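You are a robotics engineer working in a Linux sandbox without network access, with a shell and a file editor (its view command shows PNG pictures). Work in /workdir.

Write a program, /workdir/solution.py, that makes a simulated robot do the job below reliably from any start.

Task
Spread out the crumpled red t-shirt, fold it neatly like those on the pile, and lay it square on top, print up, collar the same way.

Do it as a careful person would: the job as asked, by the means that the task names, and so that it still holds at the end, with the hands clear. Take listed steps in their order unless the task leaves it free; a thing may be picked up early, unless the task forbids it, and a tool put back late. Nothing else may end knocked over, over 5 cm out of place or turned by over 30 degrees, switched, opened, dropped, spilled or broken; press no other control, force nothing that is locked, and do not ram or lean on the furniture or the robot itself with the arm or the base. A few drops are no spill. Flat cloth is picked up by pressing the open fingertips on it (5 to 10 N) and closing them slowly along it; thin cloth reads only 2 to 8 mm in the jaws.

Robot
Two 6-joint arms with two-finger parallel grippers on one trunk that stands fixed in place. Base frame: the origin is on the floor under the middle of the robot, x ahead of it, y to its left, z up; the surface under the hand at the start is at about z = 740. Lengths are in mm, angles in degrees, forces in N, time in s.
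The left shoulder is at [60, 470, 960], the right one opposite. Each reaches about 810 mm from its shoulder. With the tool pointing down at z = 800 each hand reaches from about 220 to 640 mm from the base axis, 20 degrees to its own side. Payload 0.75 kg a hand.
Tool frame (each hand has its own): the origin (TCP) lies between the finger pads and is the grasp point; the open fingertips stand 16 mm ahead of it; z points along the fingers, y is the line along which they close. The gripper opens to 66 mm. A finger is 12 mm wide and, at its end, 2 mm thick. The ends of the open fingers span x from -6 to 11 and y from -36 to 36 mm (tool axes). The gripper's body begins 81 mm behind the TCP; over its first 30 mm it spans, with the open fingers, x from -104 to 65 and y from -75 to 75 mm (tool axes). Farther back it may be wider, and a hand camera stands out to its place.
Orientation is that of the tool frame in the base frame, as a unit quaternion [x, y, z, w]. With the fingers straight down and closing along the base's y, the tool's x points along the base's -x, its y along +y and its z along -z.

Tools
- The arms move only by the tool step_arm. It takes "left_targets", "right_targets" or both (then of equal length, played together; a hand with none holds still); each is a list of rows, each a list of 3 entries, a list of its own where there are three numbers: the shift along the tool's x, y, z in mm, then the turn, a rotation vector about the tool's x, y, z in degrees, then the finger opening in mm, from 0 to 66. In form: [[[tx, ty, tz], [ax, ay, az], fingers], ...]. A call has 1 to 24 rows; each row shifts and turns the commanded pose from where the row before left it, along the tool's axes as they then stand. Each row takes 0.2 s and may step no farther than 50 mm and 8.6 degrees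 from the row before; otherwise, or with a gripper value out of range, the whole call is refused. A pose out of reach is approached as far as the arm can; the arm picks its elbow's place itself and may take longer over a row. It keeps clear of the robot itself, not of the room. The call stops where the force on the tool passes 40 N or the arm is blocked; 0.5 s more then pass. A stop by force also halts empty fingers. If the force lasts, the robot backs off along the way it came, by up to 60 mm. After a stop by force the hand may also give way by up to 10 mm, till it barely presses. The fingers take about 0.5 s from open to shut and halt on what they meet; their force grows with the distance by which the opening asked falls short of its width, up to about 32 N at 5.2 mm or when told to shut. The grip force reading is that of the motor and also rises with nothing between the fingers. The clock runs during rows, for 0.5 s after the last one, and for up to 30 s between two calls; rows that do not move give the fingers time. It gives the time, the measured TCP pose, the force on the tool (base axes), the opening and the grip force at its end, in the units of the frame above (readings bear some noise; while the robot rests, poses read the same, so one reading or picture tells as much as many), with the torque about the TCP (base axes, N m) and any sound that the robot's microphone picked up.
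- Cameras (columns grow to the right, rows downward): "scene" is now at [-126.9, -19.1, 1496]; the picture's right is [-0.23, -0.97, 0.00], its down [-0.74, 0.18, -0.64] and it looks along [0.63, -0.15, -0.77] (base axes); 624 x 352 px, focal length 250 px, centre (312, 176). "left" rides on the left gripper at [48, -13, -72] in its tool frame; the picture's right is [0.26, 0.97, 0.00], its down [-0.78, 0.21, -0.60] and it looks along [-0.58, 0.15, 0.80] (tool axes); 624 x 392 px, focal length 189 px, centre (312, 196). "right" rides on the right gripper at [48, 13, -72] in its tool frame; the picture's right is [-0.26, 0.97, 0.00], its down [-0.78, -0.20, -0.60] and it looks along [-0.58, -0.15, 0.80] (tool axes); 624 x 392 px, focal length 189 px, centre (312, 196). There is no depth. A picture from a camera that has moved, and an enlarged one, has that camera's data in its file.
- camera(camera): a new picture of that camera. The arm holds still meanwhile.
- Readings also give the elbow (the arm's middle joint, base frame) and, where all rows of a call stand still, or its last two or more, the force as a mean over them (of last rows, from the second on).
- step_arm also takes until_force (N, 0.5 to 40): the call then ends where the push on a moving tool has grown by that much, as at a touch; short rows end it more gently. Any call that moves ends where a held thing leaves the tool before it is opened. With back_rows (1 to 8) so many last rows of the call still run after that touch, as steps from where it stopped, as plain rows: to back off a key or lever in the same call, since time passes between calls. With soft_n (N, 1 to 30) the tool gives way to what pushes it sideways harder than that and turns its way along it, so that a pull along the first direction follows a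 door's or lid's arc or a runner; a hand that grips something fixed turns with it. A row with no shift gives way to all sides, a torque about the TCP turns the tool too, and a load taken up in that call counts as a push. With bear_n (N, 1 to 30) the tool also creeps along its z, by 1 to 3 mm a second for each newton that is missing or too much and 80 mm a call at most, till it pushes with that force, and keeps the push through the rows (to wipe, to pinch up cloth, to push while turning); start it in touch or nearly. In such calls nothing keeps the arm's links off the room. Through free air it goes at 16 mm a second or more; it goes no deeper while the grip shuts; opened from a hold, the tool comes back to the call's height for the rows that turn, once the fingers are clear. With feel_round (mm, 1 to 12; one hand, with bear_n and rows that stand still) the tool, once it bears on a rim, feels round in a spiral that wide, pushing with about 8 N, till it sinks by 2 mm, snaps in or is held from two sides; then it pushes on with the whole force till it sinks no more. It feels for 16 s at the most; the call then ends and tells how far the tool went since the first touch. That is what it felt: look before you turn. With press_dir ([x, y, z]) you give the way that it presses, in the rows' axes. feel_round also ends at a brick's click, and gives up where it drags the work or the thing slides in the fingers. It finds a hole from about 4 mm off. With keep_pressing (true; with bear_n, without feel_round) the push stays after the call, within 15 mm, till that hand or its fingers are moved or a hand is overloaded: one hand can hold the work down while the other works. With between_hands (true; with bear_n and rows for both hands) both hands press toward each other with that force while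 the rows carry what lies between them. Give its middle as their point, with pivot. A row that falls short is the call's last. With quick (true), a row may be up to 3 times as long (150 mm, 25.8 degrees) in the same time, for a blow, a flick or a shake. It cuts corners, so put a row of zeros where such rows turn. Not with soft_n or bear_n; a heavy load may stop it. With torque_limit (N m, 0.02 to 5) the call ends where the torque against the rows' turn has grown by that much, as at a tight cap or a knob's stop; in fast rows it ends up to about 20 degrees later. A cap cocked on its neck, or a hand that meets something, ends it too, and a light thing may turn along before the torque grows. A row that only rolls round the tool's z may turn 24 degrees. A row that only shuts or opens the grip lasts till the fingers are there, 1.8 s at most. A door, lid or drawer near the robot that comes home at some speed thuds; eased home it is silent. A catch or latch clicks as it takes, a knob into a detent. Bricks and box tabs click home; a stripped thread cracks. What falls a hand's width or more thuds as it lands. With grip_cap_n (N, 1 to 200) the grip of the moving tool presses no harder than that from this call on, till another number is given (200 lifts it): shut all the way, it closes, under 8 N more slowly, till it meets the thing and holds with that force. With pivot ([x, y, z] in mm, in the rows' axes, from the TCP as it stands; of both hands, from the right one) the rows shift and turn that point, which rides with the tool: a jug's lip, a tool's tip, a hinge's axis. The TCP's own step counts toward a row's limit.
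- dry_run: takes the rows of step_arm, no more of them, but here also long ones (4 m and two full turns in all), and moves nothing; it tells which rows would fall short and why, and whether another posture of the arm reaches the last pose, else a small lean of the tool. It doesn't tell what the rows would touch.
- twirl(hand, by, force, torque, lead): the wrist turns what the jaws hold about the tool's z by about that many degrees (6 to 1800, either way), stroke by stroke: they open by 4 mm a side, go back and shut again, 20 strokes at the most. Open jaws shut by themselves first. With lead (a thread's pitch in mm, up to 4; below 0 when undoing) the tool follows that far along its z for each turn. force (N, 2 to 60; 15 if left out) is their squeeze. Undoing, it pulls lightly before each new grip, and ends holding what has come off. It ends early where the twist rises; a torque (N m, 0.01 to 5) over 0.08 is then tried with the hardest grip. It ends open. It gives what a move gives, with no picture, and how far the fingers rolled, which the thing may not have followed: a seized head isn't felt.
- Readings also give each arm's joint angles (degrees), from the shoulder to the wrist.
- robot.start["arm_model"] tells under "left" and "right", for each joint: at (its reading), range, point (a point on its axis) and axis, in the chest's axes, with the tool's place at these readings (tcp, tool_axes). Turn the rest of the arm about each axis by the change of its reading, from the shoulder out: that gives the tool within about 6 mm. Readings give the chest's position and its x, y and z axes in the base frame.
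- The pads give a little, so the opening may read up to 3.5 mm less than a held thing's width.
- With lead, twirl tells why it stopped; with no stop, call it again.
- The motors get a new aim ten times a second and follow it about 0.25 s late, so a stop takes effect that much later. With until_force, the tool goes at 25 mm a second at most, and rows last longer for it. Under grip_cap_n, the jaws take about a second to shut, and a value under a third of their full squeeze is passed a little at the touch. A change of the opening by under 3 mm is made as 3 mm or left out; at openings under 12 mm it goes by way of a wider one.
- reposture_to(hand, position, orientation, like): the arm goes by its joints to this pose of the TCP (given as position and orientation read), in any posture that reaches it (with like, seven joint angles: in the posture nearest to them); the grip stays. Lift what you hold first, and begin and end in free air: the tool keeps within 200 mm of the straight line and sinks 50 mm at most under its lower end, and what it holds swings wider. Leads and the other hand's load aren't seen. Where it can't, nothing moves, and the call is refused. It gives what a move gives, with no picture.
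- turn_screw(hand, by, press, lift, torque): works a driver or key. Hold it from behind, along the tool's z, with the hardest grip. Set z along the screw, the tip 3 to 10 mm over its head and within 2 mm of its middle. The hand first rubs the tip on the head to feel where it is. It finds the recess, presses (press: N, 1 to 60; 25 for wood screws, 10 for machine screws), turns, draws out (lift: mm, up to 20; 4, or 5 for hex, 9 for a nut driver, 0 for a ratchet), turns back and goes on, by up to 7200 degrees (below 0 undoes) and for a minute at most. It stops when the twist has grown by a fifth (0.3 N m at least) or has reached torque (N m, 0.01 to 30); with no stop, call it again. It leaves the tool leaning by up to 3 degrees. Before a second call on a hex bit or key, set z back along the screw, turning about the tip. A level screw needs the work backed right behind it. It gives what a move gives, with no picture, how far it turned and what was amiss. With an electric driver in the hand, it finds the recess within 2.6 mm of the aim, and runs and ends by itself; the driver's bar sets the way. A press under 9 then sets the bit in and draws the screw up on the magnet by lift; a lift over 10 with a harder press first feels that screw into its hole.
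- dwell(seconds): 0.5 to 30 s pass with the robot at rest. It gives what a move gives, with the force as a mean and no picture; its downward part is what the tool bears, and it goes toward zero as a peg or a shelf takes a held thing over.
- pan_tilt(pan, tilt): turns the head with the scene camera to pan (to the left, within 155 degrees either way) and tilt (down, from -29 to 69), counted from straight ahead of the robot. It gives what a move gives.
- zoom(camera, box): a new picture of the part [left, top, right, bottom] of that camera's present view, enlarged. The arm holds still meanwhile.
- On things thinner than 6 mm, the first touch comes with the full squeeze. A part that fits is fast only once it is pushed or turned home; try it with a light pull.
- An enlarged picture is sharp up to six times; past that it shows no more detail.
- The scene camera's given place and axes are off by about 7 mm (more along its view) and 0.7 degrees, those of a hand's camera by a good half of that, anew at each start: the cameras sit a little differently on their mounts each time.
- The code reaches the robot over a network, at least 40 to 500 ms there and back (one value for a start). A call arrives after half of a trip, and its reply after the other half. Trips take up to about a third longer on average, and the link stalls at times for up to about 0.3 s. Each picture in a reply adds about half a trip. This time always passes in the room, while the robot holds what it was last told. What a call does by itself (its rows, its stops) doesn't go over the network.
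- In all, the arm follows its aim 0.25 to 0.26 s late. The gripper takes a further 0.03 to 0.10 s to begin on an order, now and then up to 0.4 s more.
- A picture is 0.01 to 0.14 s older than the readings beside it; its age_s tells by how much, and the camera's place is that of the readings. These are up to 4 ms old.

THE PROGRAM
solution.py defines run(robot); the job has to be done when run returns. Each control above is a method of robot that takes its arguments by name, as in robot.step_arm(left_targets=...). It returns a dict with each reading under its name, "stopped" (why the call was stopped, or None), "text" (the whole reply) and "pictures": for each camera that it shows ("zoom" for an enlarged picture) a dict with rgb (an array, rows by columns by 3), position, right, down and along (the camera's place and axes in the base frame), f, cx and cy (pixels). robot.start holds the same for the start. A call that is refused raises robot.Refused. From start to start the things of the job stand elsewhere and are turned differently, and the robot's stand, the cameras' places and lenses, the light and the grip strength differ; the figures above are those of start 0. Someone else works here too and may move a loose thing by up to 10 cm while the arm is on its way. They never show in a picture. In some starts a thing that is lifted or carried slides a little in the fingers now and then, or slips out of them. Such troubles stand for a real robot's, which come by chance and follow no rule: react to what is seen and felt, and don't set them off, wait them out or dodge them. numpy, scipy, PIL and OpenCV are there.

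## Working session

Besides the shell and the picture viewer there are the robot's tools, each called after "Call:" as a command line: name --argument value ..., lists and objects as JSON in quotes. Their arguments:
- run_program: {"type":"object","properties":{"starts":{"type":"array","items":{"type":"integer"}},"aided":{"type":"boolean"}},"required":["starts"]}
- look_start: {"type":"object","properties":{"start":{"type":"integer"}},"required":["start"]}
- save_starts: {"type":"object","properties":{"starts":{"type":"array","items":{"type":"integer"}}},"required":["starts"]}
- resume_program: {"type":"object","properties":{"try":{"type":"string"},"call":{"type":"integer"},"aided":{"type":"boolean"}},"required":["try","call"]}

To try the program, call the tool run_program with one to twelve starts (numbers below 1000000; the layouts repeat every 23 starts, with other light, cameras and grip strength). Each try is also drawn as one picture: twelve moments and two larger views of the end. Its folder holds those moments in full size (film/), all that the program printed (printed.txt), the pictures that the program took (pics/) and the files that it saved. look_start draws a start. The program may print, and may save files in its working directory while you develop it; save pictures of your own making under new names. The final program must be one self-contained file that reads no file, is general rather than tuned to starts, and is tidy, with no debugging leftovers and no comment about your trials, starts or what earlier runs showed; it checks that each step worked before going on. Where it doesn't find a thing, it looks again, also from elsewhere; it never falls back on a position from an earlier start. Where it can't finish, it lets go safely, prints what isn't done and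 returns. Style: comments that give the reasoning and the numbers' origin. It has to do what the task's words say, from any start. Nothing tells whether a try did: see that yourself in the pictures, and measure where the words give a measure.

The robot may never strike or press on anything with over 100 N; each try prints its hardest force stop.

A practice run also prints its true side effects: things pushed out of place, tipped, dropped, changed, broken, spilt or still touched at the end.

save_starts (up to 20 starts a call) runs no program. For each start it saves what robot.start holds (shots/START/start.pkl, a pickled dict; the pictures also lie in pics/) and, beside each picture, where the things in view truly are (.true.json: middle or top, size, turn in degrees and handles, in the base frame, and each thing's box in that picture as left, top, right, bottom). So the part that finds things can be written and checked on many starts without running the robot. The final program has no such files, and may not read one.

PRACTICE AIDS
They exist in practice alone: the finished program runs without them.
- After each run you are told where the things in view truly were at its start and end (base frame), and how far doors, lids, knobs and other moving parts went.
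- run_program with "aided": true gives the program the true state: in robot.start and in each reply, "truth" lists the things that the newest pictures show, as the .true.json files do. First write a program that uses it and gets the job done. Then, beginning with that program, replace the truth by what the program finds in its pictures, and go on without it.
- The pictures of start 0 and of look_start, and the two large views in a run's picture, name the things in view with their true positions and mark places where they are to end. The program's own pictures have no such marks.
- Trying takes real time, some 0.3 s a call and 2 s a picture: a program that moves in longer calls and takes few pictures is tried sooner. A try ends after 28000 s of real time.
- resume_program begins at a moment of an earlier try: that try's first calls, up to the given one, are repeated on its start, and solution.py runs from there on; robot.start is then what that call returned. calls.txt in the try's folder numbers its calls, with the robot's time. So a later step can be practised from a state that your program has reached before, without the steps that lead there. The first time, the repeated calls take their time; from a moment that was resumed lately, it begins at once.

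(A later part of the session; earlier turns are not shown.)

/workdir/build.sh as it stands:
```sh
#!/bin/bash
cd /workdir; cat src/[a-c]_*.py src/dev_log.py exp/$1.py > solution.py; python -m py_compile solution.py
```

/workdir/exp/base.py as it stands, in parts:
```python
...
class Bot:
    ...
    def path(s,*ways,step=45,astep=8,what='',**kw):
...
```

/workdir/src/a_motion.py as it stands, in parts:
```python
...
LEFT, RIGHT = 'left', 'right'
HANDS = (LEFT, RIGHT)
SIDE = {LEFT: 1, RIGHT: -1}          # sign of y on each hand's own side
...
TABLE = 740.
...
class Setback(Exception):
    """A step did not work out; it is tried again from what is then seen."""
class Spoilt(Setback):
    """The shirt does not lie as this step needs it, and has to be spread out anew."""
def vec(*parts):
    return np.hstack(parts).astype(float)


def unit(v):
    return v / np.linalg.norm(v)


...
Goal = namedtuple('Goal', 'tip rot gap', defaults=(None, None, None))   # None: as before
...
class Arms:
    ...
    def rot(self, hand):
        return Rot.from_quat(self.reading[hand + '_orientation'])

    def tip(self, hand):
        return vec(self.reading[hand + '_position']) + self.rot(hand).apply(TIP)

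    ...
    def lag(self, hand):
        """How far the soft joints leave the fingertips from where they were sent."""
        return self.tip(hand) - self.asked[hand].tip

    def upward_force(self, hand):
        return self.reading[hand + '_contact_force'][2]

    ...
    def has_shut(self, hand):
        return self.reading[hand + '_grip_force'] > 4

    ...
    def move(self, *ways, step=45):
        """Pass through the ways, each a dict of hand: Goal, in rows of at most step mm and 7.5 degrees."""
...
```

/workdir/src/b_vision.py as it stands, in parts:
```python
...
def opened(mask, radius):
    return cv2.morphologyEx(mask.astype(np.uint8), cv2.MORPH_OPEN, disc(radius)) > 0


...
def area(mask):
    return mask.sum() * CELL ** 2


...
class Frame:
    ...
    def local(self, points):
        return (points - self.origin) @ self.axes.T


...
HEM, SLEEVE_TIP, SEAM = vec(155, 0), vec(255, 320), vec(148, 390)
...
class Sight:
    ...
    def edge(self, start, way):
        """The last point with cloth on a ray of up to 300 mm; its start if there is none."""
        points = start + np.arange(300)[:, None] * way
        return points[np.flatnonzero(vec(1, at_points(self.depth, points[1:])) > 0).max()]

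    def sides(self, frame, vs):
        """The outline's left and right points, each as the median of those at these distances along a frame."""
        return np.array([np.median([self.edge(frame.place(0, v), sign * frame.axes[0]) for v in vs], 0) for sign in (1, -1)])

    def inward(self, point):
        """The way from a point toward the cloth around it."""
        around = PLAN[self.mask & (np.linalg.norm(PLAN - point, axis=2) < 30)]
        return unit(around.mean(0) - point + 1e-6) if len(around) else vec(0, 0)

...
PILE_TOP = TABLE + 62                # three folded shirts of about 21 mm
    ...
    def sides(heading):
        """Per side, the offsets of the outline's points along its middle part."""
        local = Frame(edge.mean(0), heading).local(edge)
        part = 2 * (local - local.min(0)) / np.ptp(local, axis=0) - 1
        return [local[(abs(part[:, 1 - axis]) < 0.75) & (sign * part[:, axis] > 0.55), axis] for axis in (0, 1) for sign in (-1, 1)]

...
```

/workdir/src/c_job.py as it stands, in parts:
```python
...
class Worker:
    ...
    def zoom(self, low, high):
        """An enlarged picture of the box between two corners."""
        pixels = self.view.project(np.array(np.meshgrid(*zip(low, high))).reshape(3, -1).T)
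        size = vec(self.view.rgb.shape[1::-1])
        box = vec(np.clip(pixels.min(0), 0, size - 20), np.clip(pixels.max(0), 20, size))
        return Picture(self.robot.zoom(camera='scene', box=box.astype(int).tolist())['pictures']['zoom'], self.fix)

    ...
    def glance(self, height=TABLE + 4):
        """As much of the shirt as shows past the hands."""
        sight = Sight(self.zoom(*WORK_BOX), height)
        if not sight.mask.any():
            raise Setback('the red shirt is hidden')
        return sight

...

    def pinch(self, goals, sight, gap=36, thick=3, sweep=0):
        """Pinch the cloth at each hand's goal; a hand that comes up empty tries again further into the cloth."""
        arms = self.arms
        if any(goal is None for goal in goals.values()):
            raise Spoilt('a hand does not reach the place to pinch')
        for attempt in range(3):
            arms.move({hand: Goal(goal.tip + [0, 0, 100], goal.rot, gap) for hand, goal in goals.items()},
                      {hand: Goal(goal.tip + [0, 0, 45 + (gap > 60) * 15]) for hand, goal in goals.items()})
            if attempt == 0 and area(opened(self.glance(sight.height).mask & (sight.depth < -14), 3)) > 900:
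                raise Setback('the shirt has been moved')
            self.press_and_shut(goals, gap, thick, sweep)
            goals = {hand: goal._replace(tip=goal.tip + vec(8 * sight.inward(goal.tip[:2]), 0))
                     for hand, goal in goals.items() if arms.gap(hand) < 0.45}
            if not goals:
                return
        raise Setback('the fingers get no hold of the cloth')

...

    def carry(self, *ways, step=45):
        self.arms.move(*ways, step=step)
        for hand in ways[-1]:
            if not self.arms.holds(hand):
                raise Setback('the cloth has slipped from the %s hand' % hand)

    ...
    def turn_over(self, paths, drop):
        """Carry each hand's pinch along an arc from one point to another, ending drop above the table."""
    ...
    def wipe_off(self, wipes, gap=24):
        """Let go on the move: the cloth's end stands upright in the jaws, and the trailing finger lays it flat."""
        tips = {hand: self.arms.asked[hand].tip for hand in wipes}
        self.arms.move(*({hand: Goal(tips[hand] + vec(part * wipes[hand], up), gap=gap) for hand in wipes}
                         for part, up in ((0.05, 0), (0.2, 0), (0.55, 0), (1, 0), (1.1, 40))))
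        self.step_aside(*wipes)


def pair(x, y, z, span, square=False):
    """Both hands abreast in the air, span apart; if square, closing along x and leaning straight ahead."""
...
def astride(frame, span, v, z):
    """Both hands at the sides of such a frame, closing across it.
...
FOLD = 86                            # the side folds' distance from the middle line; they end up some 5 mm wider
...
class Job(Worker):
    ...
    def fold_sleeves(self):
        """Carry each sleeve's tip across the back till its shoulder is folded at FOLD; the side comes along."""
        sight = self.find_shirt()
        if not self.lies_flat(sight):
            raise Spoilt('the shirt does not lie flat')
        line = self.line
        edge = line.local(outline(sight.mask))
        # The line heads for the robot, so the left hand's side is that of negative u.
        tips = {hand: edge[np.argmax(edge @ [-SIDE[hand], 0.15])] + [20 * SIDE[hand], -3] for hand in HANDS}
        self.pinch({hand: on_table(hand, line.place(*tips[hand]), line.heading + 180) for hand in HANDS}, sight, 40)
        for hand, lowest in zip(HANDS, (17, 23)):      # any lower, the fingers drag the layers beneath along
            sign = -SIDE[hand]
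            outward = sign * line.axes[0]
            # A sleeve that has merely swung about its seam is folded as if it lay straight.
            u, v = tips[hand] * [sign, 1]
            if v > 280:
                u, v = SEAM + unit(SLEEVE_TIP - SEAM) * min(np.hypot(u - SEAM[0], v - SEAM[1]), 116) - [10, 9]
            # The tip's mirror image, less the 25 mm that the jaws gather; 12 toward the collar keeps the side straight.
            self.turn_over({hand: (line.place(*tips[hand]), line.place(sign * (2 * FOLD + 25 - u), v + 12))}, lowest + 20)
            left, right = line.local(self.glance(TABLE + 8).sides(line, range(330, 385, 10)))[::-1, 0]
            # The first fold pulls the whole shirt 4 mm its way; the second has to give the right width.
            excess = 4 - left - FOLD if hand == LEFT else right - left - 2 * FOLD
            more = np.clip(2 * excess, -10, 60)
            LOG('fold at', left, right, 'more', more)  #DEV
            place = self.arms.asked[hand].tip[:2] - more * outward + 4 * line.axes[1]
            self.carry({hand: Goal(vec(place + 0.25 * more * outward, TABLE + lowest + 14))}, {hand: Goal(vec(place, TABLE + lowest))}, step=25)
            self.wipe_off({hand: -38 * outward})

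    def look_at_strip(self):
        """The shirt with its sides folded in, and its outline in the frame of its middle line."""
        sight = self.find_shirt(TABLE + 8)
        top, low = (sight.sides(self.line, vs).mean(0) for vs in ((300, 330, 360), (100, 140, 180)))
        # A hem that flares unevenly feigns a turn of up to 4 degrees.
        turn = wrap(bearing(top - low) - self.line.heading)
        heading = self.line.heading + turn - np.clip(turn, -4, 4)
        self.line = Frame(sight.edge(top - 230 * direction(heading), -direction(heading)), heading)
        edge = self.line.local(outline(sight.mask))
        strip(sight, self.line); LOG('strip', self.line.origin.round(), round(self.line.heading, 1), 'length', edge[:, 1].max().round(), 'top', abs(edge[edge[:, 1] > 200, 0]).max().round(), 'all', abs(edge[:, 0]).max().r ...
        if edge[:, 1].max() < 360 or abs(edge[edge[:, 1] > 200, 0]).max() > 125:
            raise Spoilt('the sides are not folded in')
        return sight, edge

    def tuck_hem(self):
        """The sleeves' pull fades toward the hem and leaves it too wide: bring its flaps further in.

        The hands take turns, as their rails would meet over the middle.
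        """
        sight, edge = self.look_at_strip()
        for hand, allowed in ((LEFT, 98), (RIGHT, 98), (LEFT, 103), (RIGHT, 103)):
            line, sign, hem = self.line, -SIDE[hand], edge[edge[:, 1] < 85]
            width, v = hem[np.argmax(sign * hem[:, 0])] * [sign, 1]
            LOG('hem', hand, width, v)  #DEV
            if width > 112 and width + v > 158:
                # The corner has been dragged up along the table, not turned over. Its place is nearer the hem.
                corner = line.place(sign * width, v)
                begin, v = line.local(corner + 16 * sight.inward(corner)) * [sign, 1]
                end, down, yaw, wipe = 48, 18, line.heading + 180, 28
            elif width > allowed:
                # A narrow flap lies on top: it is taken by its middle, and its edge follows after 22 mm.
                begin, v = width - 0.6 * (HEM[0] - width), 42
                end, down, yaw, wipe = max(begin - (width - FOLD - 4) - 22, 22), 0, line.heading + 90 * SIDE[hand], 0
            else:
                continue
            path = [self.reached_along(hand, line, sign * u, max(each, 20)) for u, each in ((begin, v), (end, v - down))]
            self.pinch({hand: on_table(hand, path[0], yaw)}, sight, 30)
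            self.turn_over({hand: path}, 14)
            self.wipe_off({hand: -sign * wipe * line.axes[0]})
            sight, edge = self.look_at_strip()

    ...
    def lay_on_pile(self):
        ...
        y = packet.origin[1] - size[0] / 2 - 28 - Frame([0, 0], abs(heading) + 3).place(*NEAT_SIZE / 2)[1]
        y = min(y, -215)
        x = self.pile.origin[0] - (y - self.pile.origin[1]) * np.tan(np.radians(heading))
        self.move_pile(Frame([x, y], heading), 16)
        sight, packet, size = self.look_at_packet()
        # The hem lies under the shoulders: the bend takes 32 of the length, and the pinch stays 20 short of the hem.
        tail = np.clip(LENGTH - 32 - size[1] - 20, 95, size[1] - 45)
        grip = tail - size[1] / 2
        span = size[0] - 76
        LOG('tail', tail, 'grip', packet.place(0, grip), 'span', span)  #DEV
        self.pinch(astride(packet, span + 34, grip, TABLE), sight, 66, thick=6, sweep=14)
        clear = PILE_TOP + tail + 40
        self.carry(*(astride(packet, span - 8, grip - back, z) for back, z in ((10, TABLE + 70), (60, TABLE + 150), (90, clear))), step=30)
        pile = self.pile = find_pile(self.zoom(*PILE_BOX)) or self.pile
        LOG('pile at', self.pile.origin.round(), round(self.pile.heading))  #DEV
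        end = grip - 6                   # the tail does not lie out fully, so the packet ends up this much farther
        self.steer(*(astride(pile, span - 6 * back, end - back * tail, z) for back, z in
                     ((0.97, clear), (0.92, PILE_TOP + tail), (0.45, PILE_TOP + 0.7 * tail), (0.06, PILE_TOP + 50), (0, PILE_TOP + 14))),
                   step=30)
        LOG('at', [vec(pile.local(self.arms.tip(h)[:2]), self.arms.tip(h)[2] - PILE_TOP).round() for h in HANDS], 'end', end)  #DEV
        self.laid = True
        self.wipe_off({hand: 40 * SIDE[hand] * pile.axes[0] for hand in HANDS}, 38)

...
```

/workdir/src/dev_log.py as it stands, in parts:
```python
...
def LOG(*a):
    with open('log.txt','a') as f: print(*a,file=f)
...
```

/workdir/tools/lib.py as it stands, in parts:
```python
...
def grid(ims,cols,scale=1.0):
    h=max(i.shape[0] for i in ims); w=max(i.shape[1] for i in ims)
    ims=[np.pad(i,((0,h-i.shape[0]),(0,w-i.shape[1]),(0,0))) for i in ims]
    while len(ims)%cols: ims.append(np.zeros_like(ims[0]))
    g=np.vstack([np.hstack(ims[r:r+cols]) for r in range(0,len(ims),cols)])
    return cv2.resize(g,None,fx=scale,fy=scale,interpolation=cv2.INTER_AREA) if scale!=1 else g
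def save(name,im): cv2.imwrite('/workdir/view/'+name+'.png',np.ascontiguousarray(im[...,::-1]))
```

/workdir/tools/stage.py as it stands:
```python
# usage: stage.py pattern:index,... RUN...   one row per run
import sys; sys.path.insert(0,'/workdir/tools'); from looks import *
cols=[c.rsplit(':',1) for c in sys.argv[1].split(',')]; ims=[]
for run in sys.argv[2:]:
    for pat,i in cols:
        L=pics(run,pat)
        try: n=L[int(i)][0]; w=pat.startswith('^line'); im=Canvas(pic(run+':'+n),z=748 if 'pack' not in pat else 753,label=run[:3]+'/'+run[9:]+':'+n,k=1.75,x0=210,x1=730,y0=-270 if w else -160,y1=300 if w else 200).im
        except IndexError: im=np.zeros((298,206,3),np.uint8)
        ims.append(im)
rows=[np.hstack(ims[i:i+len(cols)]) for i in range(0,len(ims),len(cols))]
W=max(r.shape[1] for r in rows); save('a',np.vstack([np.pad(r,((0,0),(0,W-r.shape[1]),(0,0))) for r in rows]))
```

```bash
cd /workdir && python - <<'E'
def sub(path, old, new, n=1):
    s=open(path).read(); assert s.count(old)==n, (path, old, s.count(old)); open(path,'w').write(s.replace(old,new))
def between(path, a, b, new):
    s=open(path).read(); i=s.index(a); k=s.index(b,i); open(path,'w').write(s[:i]+new+s[k:])
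j='src/c_job.py'
between(j,'    def pinch(self','    def carry(self','''    def pinch(self, goals, sight, gap=36, thick=3, inward=0, least=0.45):
        """Pinch the cloth at each hand's goal; a hand that gets less than least tries again, wider and further in."""
        arms = self.arms
        if any(goal is None for goal in goals.values()):
            raise Spoilt('a hand does not reach the place to pinch')
        for attempt in range(3):
            arms.move({hand: Goal(goal.tip + [0, 0, 100 - 30 * (attempt > 0)], goal.rot, gap) for hand, goal in goals.items()},
                      {hand: Goal(goal.tip + [0, 0, 45 + (gap > 60) * 15]) for hand, goal in goals.items()})
            if attempt == 0 and area(opened(self.glance(sight.height).mask & (sight.depth < -14), 3)) > 900:
                raise Setback('the shirt has been moved')
            self.press_and_shut(goals, gap, thick, inward)
            goals = {hand: goal._replace(tip=goal.tip + vec(7 * sight.inward(goal.tip[:2]), 0))
                     for hand, goal in goals.items() if arms.gap(hand) < (least if attempt < 2 else 0.45)}
            if not goals:
                return
            gap = min(gap + 8, 66)
            arms.move({hand: Goal(gap=gap) for hand in goals})
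        raise Setback('the fingers get no hold of the cloth')

    def press_and_shut(self, goals, gap, thick, inward):
        """Press the open fingertips with about 7 N on cloth so thick and shut them, moving inward by so much meanwhile."""
        arms = self.arms
        # Of jaws that lean sideways one finger touches first, and the hand has to sink by as much while they shut.
        sink = {hand: abs(goal.rot.apply([0, gap / 2, 0])[2]) for hand, goal in goals.items()}
        # The joints' lag and friction stay as they are for as long as the hands go on sinking.
        friction = {hand: arms.upward_force(hand) for hand in goals}
        give = {hand: arms.give(hand) for hand in goals}
        arms.move({hand: Goal(goal.tip - arms.lag(hand) + [0, 0, sink[hand] + thick - 3 * give[hand]]) for hand, goal in goals.items()},
                  step=25)
        for _ in range(6):
            push = {hand: arms.upward_force(hand) - friction[hand] for hand in goals}
            deeper = {hand: arms.asked[hand].tip - [0, 0, np.clip((7 - push[hand]) * give[hand] + 2 * (push[hand] < 2), -8, 12)]
                      for hand in goals}
            if min(push.values()) > 2.5:
                break
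            arms.move({hand: Goal(tip) for hand, tip in deeper.items()})
        wait = {hand: Goal() for hand in goals}
        arms.move({hand: Goal(tip) for hand, tip in deeper.items()},
                  {hand: Goal(tip - [0, inward * SIDE[hand], sink[hand] + 1], gap=0) for hand, tip in deeper.items()}, wait)
        for _ in range(2):       # the jaws begin late at times, and creep through a thick bunch
            if not all(arms.has_shut(hand) for hand in goals):
                arms.move(wait)

''')
sub(j,'''        self.arms.move(*({hand: Goal(tips[hand] + vec(part * wipes[hand], up), gap=gap) for hand in wipes}
                         for part, up in ((0.05, 0), (0.2, 0), (0.55, 0), (1, 0), (1.1, 40))))
''','''        try:
            self.arms.move(*({hand: Goal(tips[hand] + vec(part * wipes[hand], up), gap=gap) for hand in wipes}
                             for part, up in ((0.05, 0), (0.2, 0), (0.55, 0), (1, 0), (1.1, 40))))
        except Setback:          # a wipe that the other arm cuts short does no harm
            self.arms.move({hand: Goal(gap=gap) for hand in wipes})
''')
between(j,'''            # A sleeve that has merely swung''','''    def look_at_strip''','''            u, v = tips[hand] * [sign, 1]
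            if v > 280:          # a sleeve that has merely swung about its seam straightens half way as it is carried
                straight = SEAM + unit(SLEEVE_TIP - SEAM) * min(np.hypot(u - SEAM[0], v - SEAM[1]), 116) - [10, 9]
                u, v = (vec(u, v) + straight) / 2
            # The tip's mirror image, less the 25 mm that the jaws gather and 15 more, since a fold cannot be let out
            # again; 12 toward the collar keeps the side straight.
            self.turn_over({hand: (line.place(*tips[hand]), line.place(sign * (2 * FOLD + 40 - u), v + 12))}, lowest + 20)
            sight = self.glance(TABLE + 8)
            across, shoulder = (sign * line.local(sight.sides(line, range(330, 385, 10)))[:, 0])[::-sign]
            armpit = max(sign * line.local(sight.edge(line.place(0, v), outward))[0] for v in range(215, 265, 10))
            if armpit < shoulder - 35:       # hidden by the arm
                armpit = shoulder
            # The first fold pulls the whole shirt 4 mm its way; the second has to give the right width.
            wanted = FOLD - 4 if hand == LEFT else across + 2 * FOLD
            # A fold follows its tip half way. Toward the collar the tip pulls at the armpit, else at the shoulder.
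            excess = np.clip(vec(shoulder, armpit) - wanted, -4, 32)
            shift = -(excess @ [1.2, 0.8]) * outward + np.clip(excess @ [-1.6, 1.6], -28, 12) * line.axes[1]
            LOG('fold at', across, shoulder, armpit, 'shift', (shift @ line.axes.T).round(), 'more', excess @ [1.2, 0.8])  #DEV
            place = self.arms.asked[hand].tip[:2]
            self.carry({hand: Goal(vec(place + 0.75 * shift, TABLE + lowest + 14))}, {hand: Goal(vec(place + shift, TABLE + lowest))}, step=25)
            self.wipe_off({hand: -38 * outward})

''')
sub(j,'''corner + 16 * sight.inward(corner)) * [sign, 1]
                end, down, yaw, wipe = 48, 18, line.heading + 180, 28''','''corner + 19 * sight.inward(corner)) * [sign, 1]
                end, down, yaw, gap, wipe = 53, 18, line.heading + 180, 38, 28''')
sub(j,'''end, down, yaw, wipe = max(begin - (width - FOLD - 4) - 22, 22), 0, line.heading + 90 * SIDE[hand], 0''','''end, down, yaw, gap, wipe = max(begin - (width - FOLD - 4) - 22, 22), 0, line.heading + 90 * SIDE[hand], 30, 0''')
sub(j,'''path[0], yaw)}, sight, 30)''','''path[0], yaw)}, sight, gap)''')
between(j,'''        span = size[0] - 76''','''        clear = PILE_TOP''','''        LOG('tail', tail, 'grip', packet.place(0, grip))  #DEV
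        # The outer fingers come down 9 mm beside the packet. The top half alone, bunched, reads up to 4.5 mm.
        self.pinch(astride(packet, size[0] - 42, grip, TABLE), sight, 66, thick=14, inward=7, least=4.8)
        span = np.ptp([packet.local(self.arms.tip(hand)[:2])[0] for hand in HANDS])
''')
sub(j,'astride(packet, span - 8, grip - back, z)','astride(packet, span - 10, grip - back, z)')
sub(j,'astride(pile, span - 6 * back, end','astride(pile, span - 2 - 8 * back, end')
E
./build.sh full; python - <<'E'
import numpy as np
for sign in (1,-1):
    u=np.array([90.,-80])  # sides(): u>0 first, then u<0
    print(sign,(sign*u)[::-sign])
E
cat tools/fake.py | head -60; cd /tmp && rm -f log.txt && python /workdir/tools/kin.py 2>&1 | grep -v "^[0-9]* t=" | head -40
```

```text
1 [-80.  90.]
-1 [-90.  80.]
import sys,pickle,json,numpy as np,os
sys.path.insert(0,'/workdir')
from scipy.spatial.transform import Rotation as Rot
import solution
class Refused(Exception): pass
class Fake:
    Refused=Refused
    def __init__(s,i):
        s.start=pickle.load(open(f'/workdir/shots/{i}/start.pkl','rb')); s.r=dict(s.start); s.k=0
    def step_arm(s,**kw):
        s.r=dict(s.r)
        for h in ('left','right'):
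            for t,a,g in kw.get(h+'_targets',[]):
                assert np.linalg.norm(t)<=50 and np.linalg.norm(a)<=8.6,(t,a)
                R=Rot.from_quat(s.r[h+'_orientation']); s.r[h+'_position']=(np.array(s.r[h+'_position'])+R.apply(t)).tolist(); R=R*Rot.from_rotvec(a,degrees=True); s.r[h+'_orientation']=R.as_quat().tolist(); s.r[h+'_finger_gap']=max(g,2.3)
                sp=solution.spare_reach(h,np.array(s.r[h+'_position'])+R.apply(solution.TIP),R)
                if sp<3: print('reach',h,np.round(s.r[h+'_position']),round(sp))
        s.r['clock']=round(s.r['clock']+.7+.2*max(len(v) for k,v in kw.items() if 'targets' in k),1)
        return s.r
    def pan_tilt(s,**k): return s.r
    def camera(s,**k): return {'pictures':s.start['pictures']}
    def zoom(s,**k): return {'pictures':{'zoom':s.start['pictures']['scene']}}
os.makedirs('/tmp/fake',exist_ok=True); os.chdir('/tmp/fake'); open('log.txt','w')
solution.run(Fake(int(sys.argv[1])))
{'left': array([374.57199759,  37.76847323]), 'right': array([ 542.61444958, -196.80683084])} False
The shirt lies folded on the pile.
pile at [ 349. -222.] 12
chain left 59 198 383
chain right 76 197 236
line [650.  46.] -177.3 shown [421. 315. 312. 245.] amiss [26.5  2.7 -1.6 -8. ]
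fold at -226.50000000000003 186.49999999999994 209.0 shift [64.  0.] more 64.0
fold at -186.49999999999994 226.50000000000003 226.50000000000003 shift [-64.  -0.] more 64.0
   widths [(20, -122, 93), (75, -158, 110), (130, -93, 70), (185, -88, 67), (240, -81, 72), (295, -80, 83), (350, -90, 87), (405, -56, 80)]
strip [636.   1.] -175.7 length 417.0 top 93.0 all 161.0
hem left 160.70241512029233 68.61224030177615
   widths [(20, -121, 94), (75, -156, 112), (130, -92, 71), (185, -86, 68), (240, -79, 73), (295, -78, 85), (350, -89, 89), (405, -55, 81)]
strip [636.   2.] -175.7 length 417.0 top 93.0 all 159.0
hem right 130.03499205401314 36.15115142470599
   widths [(20, -121, 94), (75, -156, 112), (130, -92, 71), (185, -86, 68), (240, -79, 73), (295, -78, 85), (350, -89, 89), (405, -55, 81)]
strip [636.   2.] -175.7 length 417.0 top 93.0 all 159.0
hem left 159.2024151202923 68.61224030177614
   widths [(20, -121, 94), (75, -156, 112), (130, -92, 71), (185, -86, 68), (240, -79, 73), (295, -78, 85), (350, -89, 89), (405, -55, 81)]
strip [636.   2.] -175.7 length 417.0 top 93.0 all 159.0
hem right 130.03499205401314 36.15115142470599
   widths [(20, -121, 94), (75, -156, 112), (130, -92, 71), (185, -86, 68), (240, -79, 73), (295, -78, 85), (350, -89, 89), (405, -55, 81)]
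strip [636.   2.] -175.7 length 417.0 top 93.0 all 159.0
   widths [(20, -71, 95), (75, -75, 101), (130, -77, 103), (185, -79, 101), (240, -81, 96), (295, -87, 94), (350, -91, 92), (405, 0, 79)]
strip [649.  64.] -175.7 length 411.0 top 101.0 all 103.0
demand the sides are not folded in neatly True
length back 43.828481368212124 hem [653.2582967   51.39926761] end [664.22749551  52.22187166] heading 4.288707355261579 4.288707355261579
packet [572.  41.] 6.3 [180. 218.] out 3.943382593947561 print 3688.0
demand the packet is not neat True
pile at [ 349. -222.] 12
packet [572.  41.] 6.3 [180. 218.] out 3.943382593947561 print 3688.0
demand the packet is not neat True
tail 144.59173420133743 grip [606.9012632   45.28288587]
pile at [ 349. -222.] 12
at [array([47., 29., 14.]), array([-47.,  29.,  14.])] end 29.387601302006146
on pile [ 4. 15.] 4.5 [193. 208.] out 4.75538724655928
```

```bash
cd /workdir && sed -i 's/astride(packet, span - 10, grip - back, z)/astride(packet, span - 8, grip - back, z)/; s/astride(pile, span - 2 - 8 \* back, end/astride(pile, span - 6 * back, end/' src/c_job.py && ./build.sh full
```

```text
(no output)
```

Call:
run_program --starts '[30,39]' --aided true

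```text
start 30: the program ran to its end; ended at 196 s after 123 calls; force stops 0; side effects: none; picture: runs/046_start30/film.png
truly, at the start (base frame, mm): small red t-shirt middle [475.0, 78.0, 753.0], its own corners (two of the hem, then the upper outer ends) [[500.0, 216.0, 757.0], [401.0, 60.0, 741.0], [646.0, 132.0, 744.0], [509.0, 43.0, 756.0]], the middle of its top edge [507.0, 54.0, 750.0], 34% lying open; folded green t-shirt middle [470.0, -331.0, 792.0], turned -90.0 degrees; folded cream t-shirt middle [478.0, -325.0, 771.0], turned -89.0 degrees; folded green t-shirt middle [470.0, -333.0, 750.0], turned -91.0 degrees
truly, at the end (base frame, mm): small red t-shirt middle [411.0, -313.0, 815.0], its own corners (two of the hem, then the upper outer ends) [[491.0, -238.0, 811.0], [358.0, -301.0, 804.0], [371.0, -392.0, 803.0], [433.0, -321.0, 803.0]], the middle of its top edge [544.0, -341.0, 805.0], 28% lying open; folded green t-shirt middle [456.0, -330.0, 792.0], turned -92.0 degrees; folded cream t-shirt middle [460.0, -329.0, 771.0], turned -91.0 degrees; folded green t-shirt middle [454.0, -336.0, 750.0], turned -93.0 degrees
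Not done: the shirt does not lie square on the pile.

start 39: the program ran to its end; ended at 280 s after 162 calls; force stops 0; side effects: holiday tee is still touched; picture: runs/046_start39/film.png
truly, at the start (base frame, mm): small red t-shirt middle [308.0, 46.0, 753.0], its own corners (two of the hem, then the upper outer ends) [[389.0, 161.0, 757.0], [233.0, 62.0, 741.0], [486.0, 23.0, 744.0], [324.0, 0.0, 755.0]], the middle of its top edge [326.0, 11.0, 750.0], 35% lying open; folded green t-shirt middle [320.0, -331.0, 792.0], turned -90.0 degrees; folded cream t-shirt middle [328.0, -325.0, 771.0], turned -89.0 degrees; folded green t-shirt middle [320.0, -333.0, 750.0], turned -91.0 degrees; low laundry basket middle [590.0, 520.0, 777.0], turned -87.0 degrees
truly, at the end (base frame, mm): small red t-shirt middle [374.0, 147.0, 853.0], its own corners (two of the hem, then the upper outer ends) [[379.0, 170.0, 834.0], [351.0, 176.0, 1126.0], [350.0, 257.0, 774.0], [392.0, -33.0, 741.0]], the middle of its top edge [323.0, 113.0, 746.0], 18% lying open; folded green t-shirt middle [320.0, -331.0, 792.0], turned -90.0 degrees; folded cream t-shirt middle [328.0, -325.0, 771.0], turned -89.0 degrees; folded green t-shirt middle [320.0, -333.0, 750.0], turned -91.0 degrees
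spread_out: the fingers get no hold of the cloth
spread_out: a move ended early: stopped in row 11 (left hand): the held thing left the tool; the commanded pose is now the measured one
spread_out: a hand does not reach the place to pinch
spread_out: a hand does not reach the place to pinch
spread_out: a hand does not reach the place to pinch
dev time limit
```

```bash
cd /workdir; for r in 046_start30 046_start39; do echo == $r; grep -v "truth\|^[0-9]* t=\|widths\|green" runs/$r/log.txt | cut -c1-200; done; grep -v "truth" runs/046_start30/log.txt | sed -n '/^tail/,$p' | cut -c1-200
```

```text
== 046_start30
calibrated 4 [-0.05  0.06 -0.04]
pile at [ 457. -333.] 2
pile [ 456.74763834 -333.26846754] 1.5 near 276.0
pile at [ 456. -333.] 2
chain left 56 196 285
chain right 73 192 274
spread None area 0.36 print 0.0
span 423.60989187926634 sag 61.82621628776951 slack 24.06290059944434
span 445.26650241876627 sag 57.17641668558895 slack 19.578642496844978
chain left 60 198 370
chain right 73 198 244
spread {'left': array([344.,  64.]), 'right': array([ 521., -151.])} area 0.67 print 0.0
spread {'left': array([306., 178.]), 'right': array([ 307., -102.])} area 1.01 print 0.0
line [694.  49.] -178.5 shown [436. 317. 321. 226.] amiss [ 6.2  1.5 -1.3 -0.9]
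line [694.  50.] -178.5 shown [436. 317. 321. 226.] amiss [ 6.4  1.5 -1.  -1.1]
fold at -223.0 90.26895764191622 91.0 shift [17.  1.] more 17.12274917029946
fold at -86.36515922595606 93.53936309617568 92.00000000000003 shift [-15.  -2.] more 14.577554167322962
strip [685.  50.] 178.5 length 433.0 top 92.0 all 149.0
hem left 142.99959550969766 42.51461116694399
strip [690.  49.] 178.3 length 438.0 top 93.0 all 157.0
hem right 156.59195647251792 48.969834588153134
strip [691.  48.] 178.3 length 439.0 top 92.0 all 100.0
hem left 75.99937831937099 66.98317198300725
hem right 92.5892325418623 83.8911667748107
strip [691.  48.] 178.3 length 439.0 top 92.0 all 100.0
demand the sides are not folded in neatly True
length back 85.65356592435501 hem [566.69639394  61.88659447] end [561.4559643   62.04518809] heading -1.7334404326564936 -1.7334404326564936
packet [482.  57.] -1.2 [182. 212.] out 2.540060204129759 print 3292.0
demand the packet is not neat True
pile at [ 456. -333.] 2
pile at [ 426. -219.] 17
packet [482.  57.] -1.2 [182. 211.] out 2.3631021820267364 print 3336.0
demand the packet is not neat True
tail 152.14456982451827 grip [528.73609763  56.39086285]
pile at [ 427. -215.] 17
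at [array([54., 40., 18.]), array([-55.,  40.,  15.])] end 40.71685473677741
on pile [ 19. -26.] -2.0 [180. 243.] out 12.097428404394336
demand the shirt does not lie square on the pile False
on pile [ 19. -26.] -2.0 [180. 243.] out 12.320779164407341
pile at [ 438. -342.] 4
== 046_start39
calibrated 4 [-0.18 -0.31 -0.15]
pile at [ 321. -339.] 2
pile [ 320.80887192 -339.11808813] 2.1934894323349 near 226.0
pile at [ 321. -339.] 2
chain left 61 195 262
chain right 58 193 273
spread None area 0.33 print 0.0
SETBACK spread_out the fingers get no hold of the cloth
pile at [ 321. -339.] 2
chain left 56 167 285
chain right 76 149 250
spread None area 0.25 print 0.0
span 381.1701303501226 sag 59.40946157877352 slack 24.692274964552066
span 403.39317781821944 sag 42.775679447261155 slack 12.095783817804225
chain left 65 198 355
chain right 72 198 348
spread {'left': array([432.,   8.]), 'right': array([ 552., -153.])} area 0.57 print 0.0
    !! stopped in row 11 (left hand): the held thing left the tool; the commanded pose is now the measured one ['stopped in row 11 (left hand): the held thing left the tool; the commanded pose is now 
SETBACK spread_out a move ended early: stopped in row 11 (left hand): the held thing left the tool; the commanded pose is now the measured one
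pile at [ 321. -339.] 2
chain left 46 146 302
chain right 48 197 302
spread None area 0.23 print 0.0
SETBACK spread_out a hand does not reach the place to pinch
pile at [ 321. -339.] 2
chain left 46 188 311
chain right 46 192 313
spread None area 0.25 print 0.0
SETBACK spread_out a hand does not reach the place to pinch
pile at [ 321. -339.] 2
chain left 42 182 281
chain right 42 194 269
spread None area 0.23 print 0.0
SETBACK spread_out a hand does not reach the place to pinch
pile at [ 321. -339.] 2
chain left 54 175 292
chain right 76 133 259
spread None area 0.23 print 0.0
span 380.5144217658803 sag 36.410254362123396 slack 9.290627262341157
chain left 78 170 333
chain right 77 167 334
spread None area 0.5 print 0.0
tail 152.14456982451827 grip [528.73609763  56.39086285]
103 t=162.9 real=4 step_arm pinch<lay_on_pile | l [530, 129, 803] F[-8, 5, 3] gap 65.7/0 w[36, 26, 0] | r [529, -13, 805] F[-7, -7, 2] gap 65.5/0 w[11, 55, 38]
104 t= real=1 zoom zoom<glance
105 t=164.1 real=9 step_arm press_and_shut<pinch | l [530, 126, 767] F[-8, 5, 4] gap 65.7/0 w[42, 22, -6] | r [530, -11, 767] F[3, 3, 3] gap 65.5/0 w[12, 50, 37]
106 t=164.9 real=8 step_arm press_and_shut<pinch | l [530, 125, 758] F[-7, 4, 5] gap 65.7/0 w[44, 22, -8] | r [529, -12, 756] F[-12, -12, 6] gap 65.5/1 w[12, 49, 37]
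107 t=165.7 real=6 step_arm press_and_shut<pinch | l [532, 124, 758] F[-9, 7, 7] gap 65.7/0 w[45, 21, -9] | r [529, -12, 756] F[-15, -13, 11] gap 65.9/1 w[12, 49, 37]
108 t=167.5 real=47 step_arm press_and_shut<pinch | l [536, 112, 747] F[-7, 4, 12] gap 8.2/19 w[48, 19, -11] | r [533, 0, 749] F[-9, -8, 9] gap 5.7/26 w[12, 49, 37]
     green [439.0, -211.0, 792.0] -75.0
109 t=170.4 real=57 step_arm carry<lay_on_pile | l [440, 114, 976] F[1, 0, -5] gap 7.6/18 w[15, 43, 30] | r [440, 6, 971] F[1, -1, -5] gap 5.5/26 w[7, 72, 50]
110 t= real=2 zoom zoom<lay_on_pile
pile at [ 427. -215.] 17
111 t=173.9 real=91 step_arm carry<steer | l [311, -198, 1012] F[-4, 19, -3] gap 7.6/17 w[-28, 53, 103] | r [340, -292, 1013] F[7, 4, 2] gap 5.5/26 w[23, 70, -4]
112 t=174.9 real=9 step_arm carry<steer | l [315, -196, 962] F[0, -2, 3] gap 7.6/17 w[-27, 54, 102] | r [346, -295, 963] F[1, 1, 4] gap 5.5/26 w[26, 60, -10]
113 t=176.3 real=20 step_arm carry<steer | l [384, -169, 902] F[-8, 20, -2] gap 7.6/17 w[-22, 51, 94] | r [412, -275, 907] F[-7, -2, -1] gap 5.5/27 w[28, 54, -14]
114 t=177.6 real=19 step_arm carry<steer | l [442, -153, 852] F[-8, 15, 1] gap 7.6/17 w[-19, 46, 88] | r [474, -257, 853] F[-8, -2, 1] gap 5.5/26 w[29, 51, -17]
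115 t=178.7 real=14 step_arm carry<steer | l [450, -151, 820] F[2, -4, 3] gap 7.6/18 w[-23, 37, 92] | r [481, -256, 817] F[-8, -2, 2] gap 5.5/26 w[31, 47, -20]
at [array([54., 40., 18.]), array([-55.,  40.,  15.])] end 40.71685473677741
116 t=180.4 real=25 step_arm wipe_off<lay_on_pile | l [437, -104, 828] F[10, -17, -3] gap 37.6/0 w[-17, 48, 85] | r [491, -299, 837] F[-1, 0, -6] gap 38.4/0 w[30, 53, -23]
     green [437.0, -200.0, 792.0] -73.0
117 t=184.4 real=13 step_arm step_aside<wipe_off | l [301, 470, 975] F[8, 0, 1] gap 40.5/0 w[1, 76, -1] | r [303, -468, 976] F[7, 0, 1] gap 38.4/0 w[1, 76, -1]
118 t= real=1 zoom zoom<search
on pile [ 19. -26.] -2.0 [180. 243.] out 12.097428404394336
demand the shirt does not lie square on the pile False
119 t= real=1 zoom zoom<search
on pile [ 19. -26.] -2.0 [180. 243.] out 12.320779164407341
120 t=188.4 real=3 step_arm move_pile<finish | r [396, -95, 779] F[4, 6, 1] gap 65.9/0 w[-26, 96, 135]
121 t=192.1 real=42 step_arm move_pile<finish | r [458, -213, 768] F[-10, -10, 2] gap 65.9/0 w[-25, 87, 139]
     green [456.0, -330.0, 792.0] -92.0
122 t=196.1 real=4 step_arm move_pile<finish | r [303, -468, 976] F[8, -1, 1] gap 39.9/0 w[1, 76, 0]
123 t= real=2 zoom zoom<search
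pile at [ 438. -342.] 4
```

View /workdir/runs/046_start30/film.png

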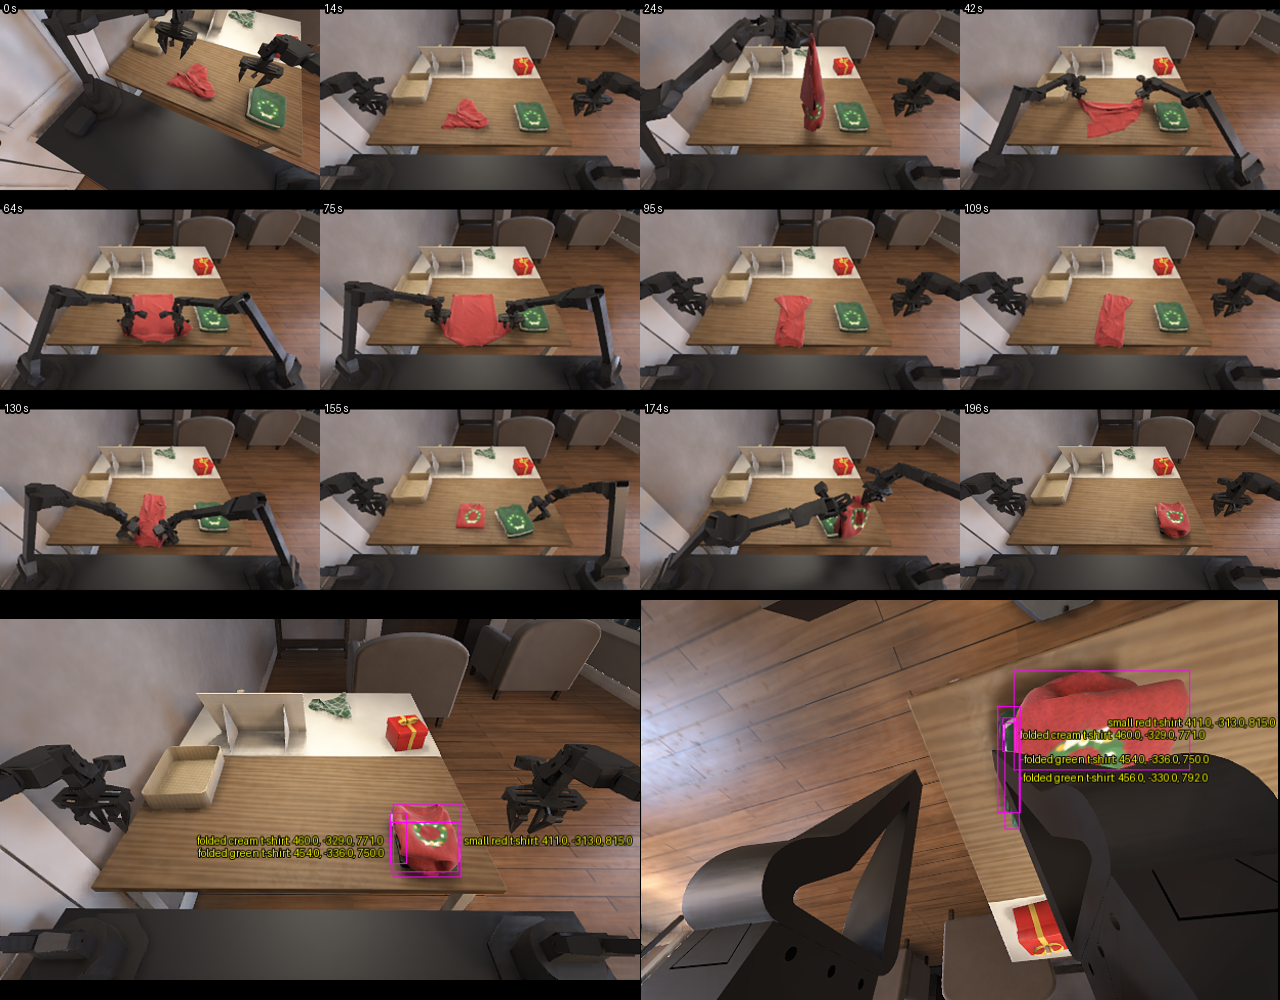

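```bash
cd /workdir && ls runs/046_start30/pics | grep png | tail -8; ls runs/046_start30/film; grep "truth" runs/046_start30/log.txt | tail -8 | cut -c1-330; python - <<'E'
import sys; sys.path.insert(0,'tools')
from lib import *
fs=sorted(glob.glob('runs/046_start30/pics/*zoom.png'))[-7:]
ims=[cv2.imread(f)[...,::-1].copy() for f in fs[1:]]
save('a',grid(ims,3,0.7))
E
```

```text
119_zoom.png
124_zoom.png
125_zoom.png
127_zoom.png
134_zoom.png
144_zoom.png
145_zoom.png
150_zoom.png
00_0s.png
01_14s.png
02_24s.png
03_42s.png
04_64s.png
05_75s.png
06_95s.png
07_109s.png
08_130s.png
09_155s.png
10_174s.png
11_196s.png
     truth [[441, -101, 811], [336, -204, 804], [377, -285, 803], [412, -199, 803]] neck [524, -181, 804] open 0.28 top 851.0 centre [389.0, -198.0, 815.0] corners [[533, -253, 814], [492, -104, 818], [295, -140, 826], [331, -296, 802]]
     truth [[441, -101, 811], [336, -204, 804], [377, -285, 803], [412, -199, 803]] neck [524, -181, 805] open 0.28 top 851.0 centre [389.0, -198.0, 815.0] corners [[533, -253, 815], [493, -104, 818], [295, -140, 826], [331, -296, 802]]
     truth [[441, -101, 811], [336, -204, 804], [377, -285, 803], [412, -199, 803]] neck [524, -181, 805] open 0.28 top 851.0 centre [389.0, -198.0, 815.0] corners [[533, -253, 815], [493, -104, 818], [295, -140, 826], [331, -296, 802]]
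     truth [[441, -101, 811], [336, -204, 804], [377, -285, 803], [412, -199, 803]] neck [524, -181, 805] open 0.28 top 851.0 centre [389.0, -198.0, 815.0] corners [[533, -253, 815], [493, -104, 818], [295, -140, 826], [331, -296, 802]]
     truth [[441, -101, 811], [336, -204, 804], [377, -285, 803], [412, -199, 803]] neck [524, -181, 805] open 0.28 top 851.0 centre [389.0, -198.0, 815.0] corners [[533, -253, 815], [493, -104, 818], [295, -140, 826], [331, -296, 802]]
     truth [[491, -238, 811], [358, -301, 804], [371, -392, 803], [433, -321, 803]] neck [544, -341, 805] open 0.28 top 851.0 centre [411.0, -313.0, 815.0] corners [[539, -257, 818], [340, -228, 826], [324, -387, 802], [553, -392, 813]]
     truth [[491, -238, 811], [358, -301, 804], [371, -392, 803], [433, -321, 803]] neck [544, -341, 805] open 0.28 top 851.0 centre [411.0, -313.0, 815.0] corners [[539, -257, 818], [340, -228, 826], [324, -387, 802], [553, -392, 813]]
     truth [[491, -238, 811], [358, -301, 804], [371, -392, 803], [433, -321, 803]] neck [544, -341, 805] open 0.28 top 851.0 centre [411.0, -313.0, 815.0] corners [[539, -257, 818], [340, -228, 826], [324, -387, 802], [553, -392, 813]]
```

View /workdir/view/a.png

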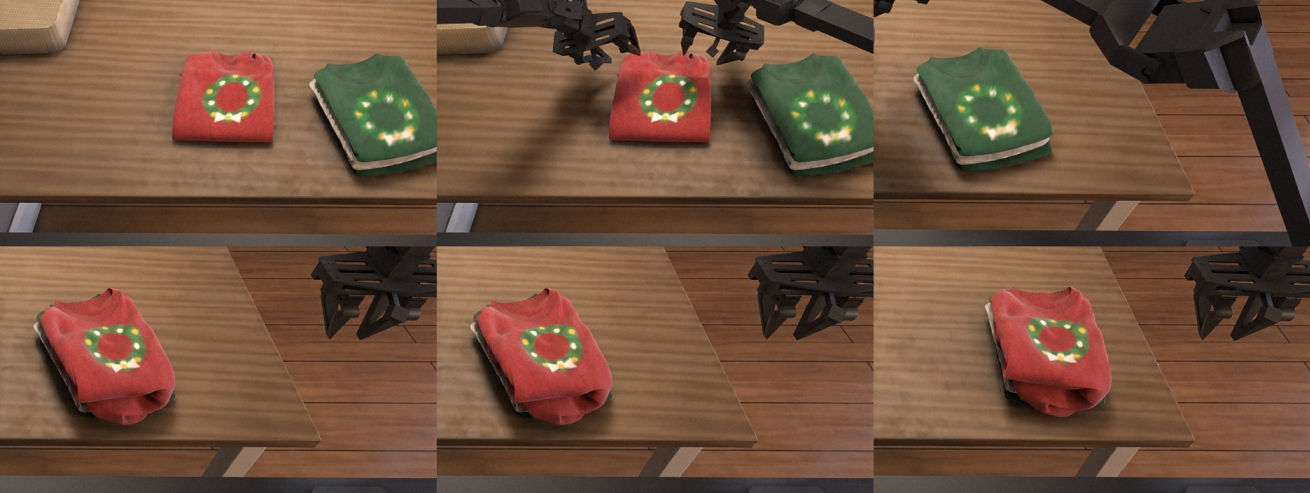

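```bash
cd /workdir && for r in 046_start30 044_start0 044_start20 045_start13 031_start0; do echo == $r; grep -A12 -B3 "^tail" runs/$r/log.txt | grep "truth\|^tail\|^packet\|press_and" | cut -c1-250 | awk '!s[$0]++' | head -6; grep "^length\|^hem" runs/$r/log.txt; done; python tools/stage.py '^line:-1,^strip:0,^strip:1,^strip:-1,^packet:0' 046_start30
```

```text
== 046_start30
     truth [[544, 144, 751], [496, 34, 751], [465, 31, 750], [502, 32, 773]] neck [592, 34, 754] open 0.26 top 783.0 centre [477.0, 58.0, 756.0] corners [[586, -19, 751], [563, 141, 762], [384, 147, 751], [379, -28, 753]]
packet [482.  57.] -1.2 [182. 211.] out 2.3631021820267364 print 3336.0
tail 152.14456982451827 grip [528.73609763  56.39086285]
105 t=164.1 real=9 step_arm press_and_shut<pinch | l [530, 126, 767] F[-8, 5, 4] gap 65.7/0 w[42, 22, -6] | r [530, -11, 767] F[3, 3, 3] gap 65.5/0 w[12, 50, 37]
106 t=164.9 real=8 step_arm press_and_shut<pinch | l [530, 125, 758] F[-7, 4, 5] gap 65.7/0 w[44, 22, -8] | r [529, -12, 756] F[-12, -12, 6] gap 65.5/1 w[12, 49, 37]
     truth [[544, 144, 751], [496, 34, 751], [465, 31, 750], [502, 32, 772]] neck [592, 34, 754] open 0.26 top 783.0 centre [477.0, 58.0, 756.0] corners [[586, -19, 751], [563, 141, 762], [384, 147, 751], [379, -28, 753]]
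hem left 142.99959550969766 42.51461116694399
hem right 156.59195647251792 48.969834588153134
hem left 75.99937831937099 66.98317198300725
hem right 92.5892325418623 83.8911667748107
length back 85.65356592435501 hem [566.69639394  61.88659447] end [561.4559643   62.04518809] heading -1.7334404326564936 -1.7334404326564936
== 044_start0
     truth [[553, 48, 756], [559, -5, 749], [491, 41, 750], [506, 87, 765]] neck [610, 34, 742] open 0.28 top 778.0 corners [[621, -52, 748], [589, 116, 744], [385, 99, 754], [397, -73, 759]]
packet [494.  19.] 3.7 [183. 219.] out 4.991588165445023 print 3188.0
tail 144.29089054369786 grip [528.49067751  20.94218151] span 124.74485694458923
116 t=194.4 real=2 step_arm press_and_shut<pinch | l [520, 93, 764] F[-3, 4, 3] gap 66.0/0 | r [539, -52, 761] F[-8, -7, 4] gap 66.0/0
     truth [[552, 48, 755], [559, -5, 749], [491, 41, 750], [506, 86, 764]] neck [610, 34, 742] open 0.28 top 776.0 corners [[621, -52, 748], [590, 116, 744], [385, 99, 754], [397, -73, 759]]
117 t=195.3 real=5 step_arm press_and_shut<pinch | l [521, 92, 758] F[-6, 6, 9] gap 66.0/0 | r [539, -51, 754] F[-12, -11, 8] gap 66.0/0
hem left 157.16363230113873 40.04287162142149
hem right 114.99876807397895 -1.4209805887995668
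hem left 86.42185866440774 0.80159029369576
hem right 91.18646196075527 65.75760960452864
length back 45.46208741295305 hem [568.34592921  23.23791276] end [579.34547975  23.33735117] heading 2.2286969951357776 0.5179526040248845
== 044_start20
     truth [[555, 14, 748], [513, -44, 749], [489, -8, 747], [524, -44, 757]] neck [592, 15, 742] open 0.26 top 779.0 corners [[572, -78, 751], [590, 70, 756], [388, 89, 764], [402, -98, 757]]
packet [484.  -2.] 2.7 [175. 206.] out 21.62243120575178 print 3524.0
tail 156.70356381049186 grip [5.37567716e+02 1.47610923e-01] span 117.2209098272192
108 t=168.1 real=3 step_arm press_and_shut<pinch | l [532, 66, 763] F[-9, 8, 3] gap 65.9/0 | r [547, -64, 760] F[-3, -2, 4] gap 65.9/0
     truth [[555, 14, 748], [513, -44, 749], [489, -8, 747], [524, -44, 756]] neck [592, 15, 742] open 0.26 top 779.0 corners [[572, -79, 751], [590, 70, 756], [389, 89, 765], [402, -98, 757]]
109 t=168.8 real=8 step_arm press_and_shut<pinch | l [532, 65, 754] F[-8, 7, 4] gap 65.9/0 | r [547, -64, 753] F[-4, -3, 4] gap 65.9/0
hem left 156.91589313169212 44.429476817017104
hem right 126.33890500009511 23.66388655194422
hem left 90.80733087595942 83.20133770643055
hem right 75.20468027458215 83.09109364779438
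length back 79.22963324601983 hem [570.55054729  -3.76875922] end [564.07037356  -3.32964363] heading 0.6522286355715607 -3.876603905427828
== 045_start13
     truth [[541, 119, 755], [584, -7, 747], [518, 33, 745], [563, 3, 758]] neck [625, 68, 742] open 0.28 top 778.0 centre [512.0, 34.0, 754.0] corners [[646, -17, 754], [585, 144, 757], [391, 94, 762], [453, -74, 750]]
packet [520.  35.] 14.5 [184. 218.] out 3.607479363248004 print 3752.0
tail 144.73278994092897 grip [554.04286915  43.75252525] span 107.58259546608113
105 t=166.8 real=16 step_arm press_and_shut<pinch | l [528, 115, 761] F[-4, 2, 4] gap 65.1/0 w[12, 13, 39] | r [582, -27, 764] F[-4, -2, 2] gap 65.7/0 w[26, 47, 5]
     truth [[541, 119, 755], [584, -7, 746], [518, 33, 745], [564, 3, 755]] neck [625, 68, 742] open 0.29 top 778.0 centre [512.0, 35.0, 754.0] corners [[646, -16, 753], [585, 145, 756], [392, 93, 763], [453, -73, 750]]
     truth [[541, 118, 755], [584, -7, 745], [518, 32, 745], [563, 2, 753]] neck [625, 67, 742] open 0.28 top 778.0 centre [512.0, 34.0, 754.0] corners [[646, -18, 749], [586, 144, 757], [393, 93, 766], [453, -74, 750]]
hem left 121.95799159382662 27.96127934835731
hem right 111.197448231188 22.70424986523994
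hem left 88.40188760340286 70.00834987437021
hem right 78.79818103561126 70.37854861689446
length back 43.19473733002246 hem [578.34002869  48.29779753] end [589.25811002  49.63776026] heading 6.996851053190056 6.996851053190056
== 031_start0
hem left 101.00920297770955 42.60756164628867
hem right 108.9333906734233 1.0851897121697
```

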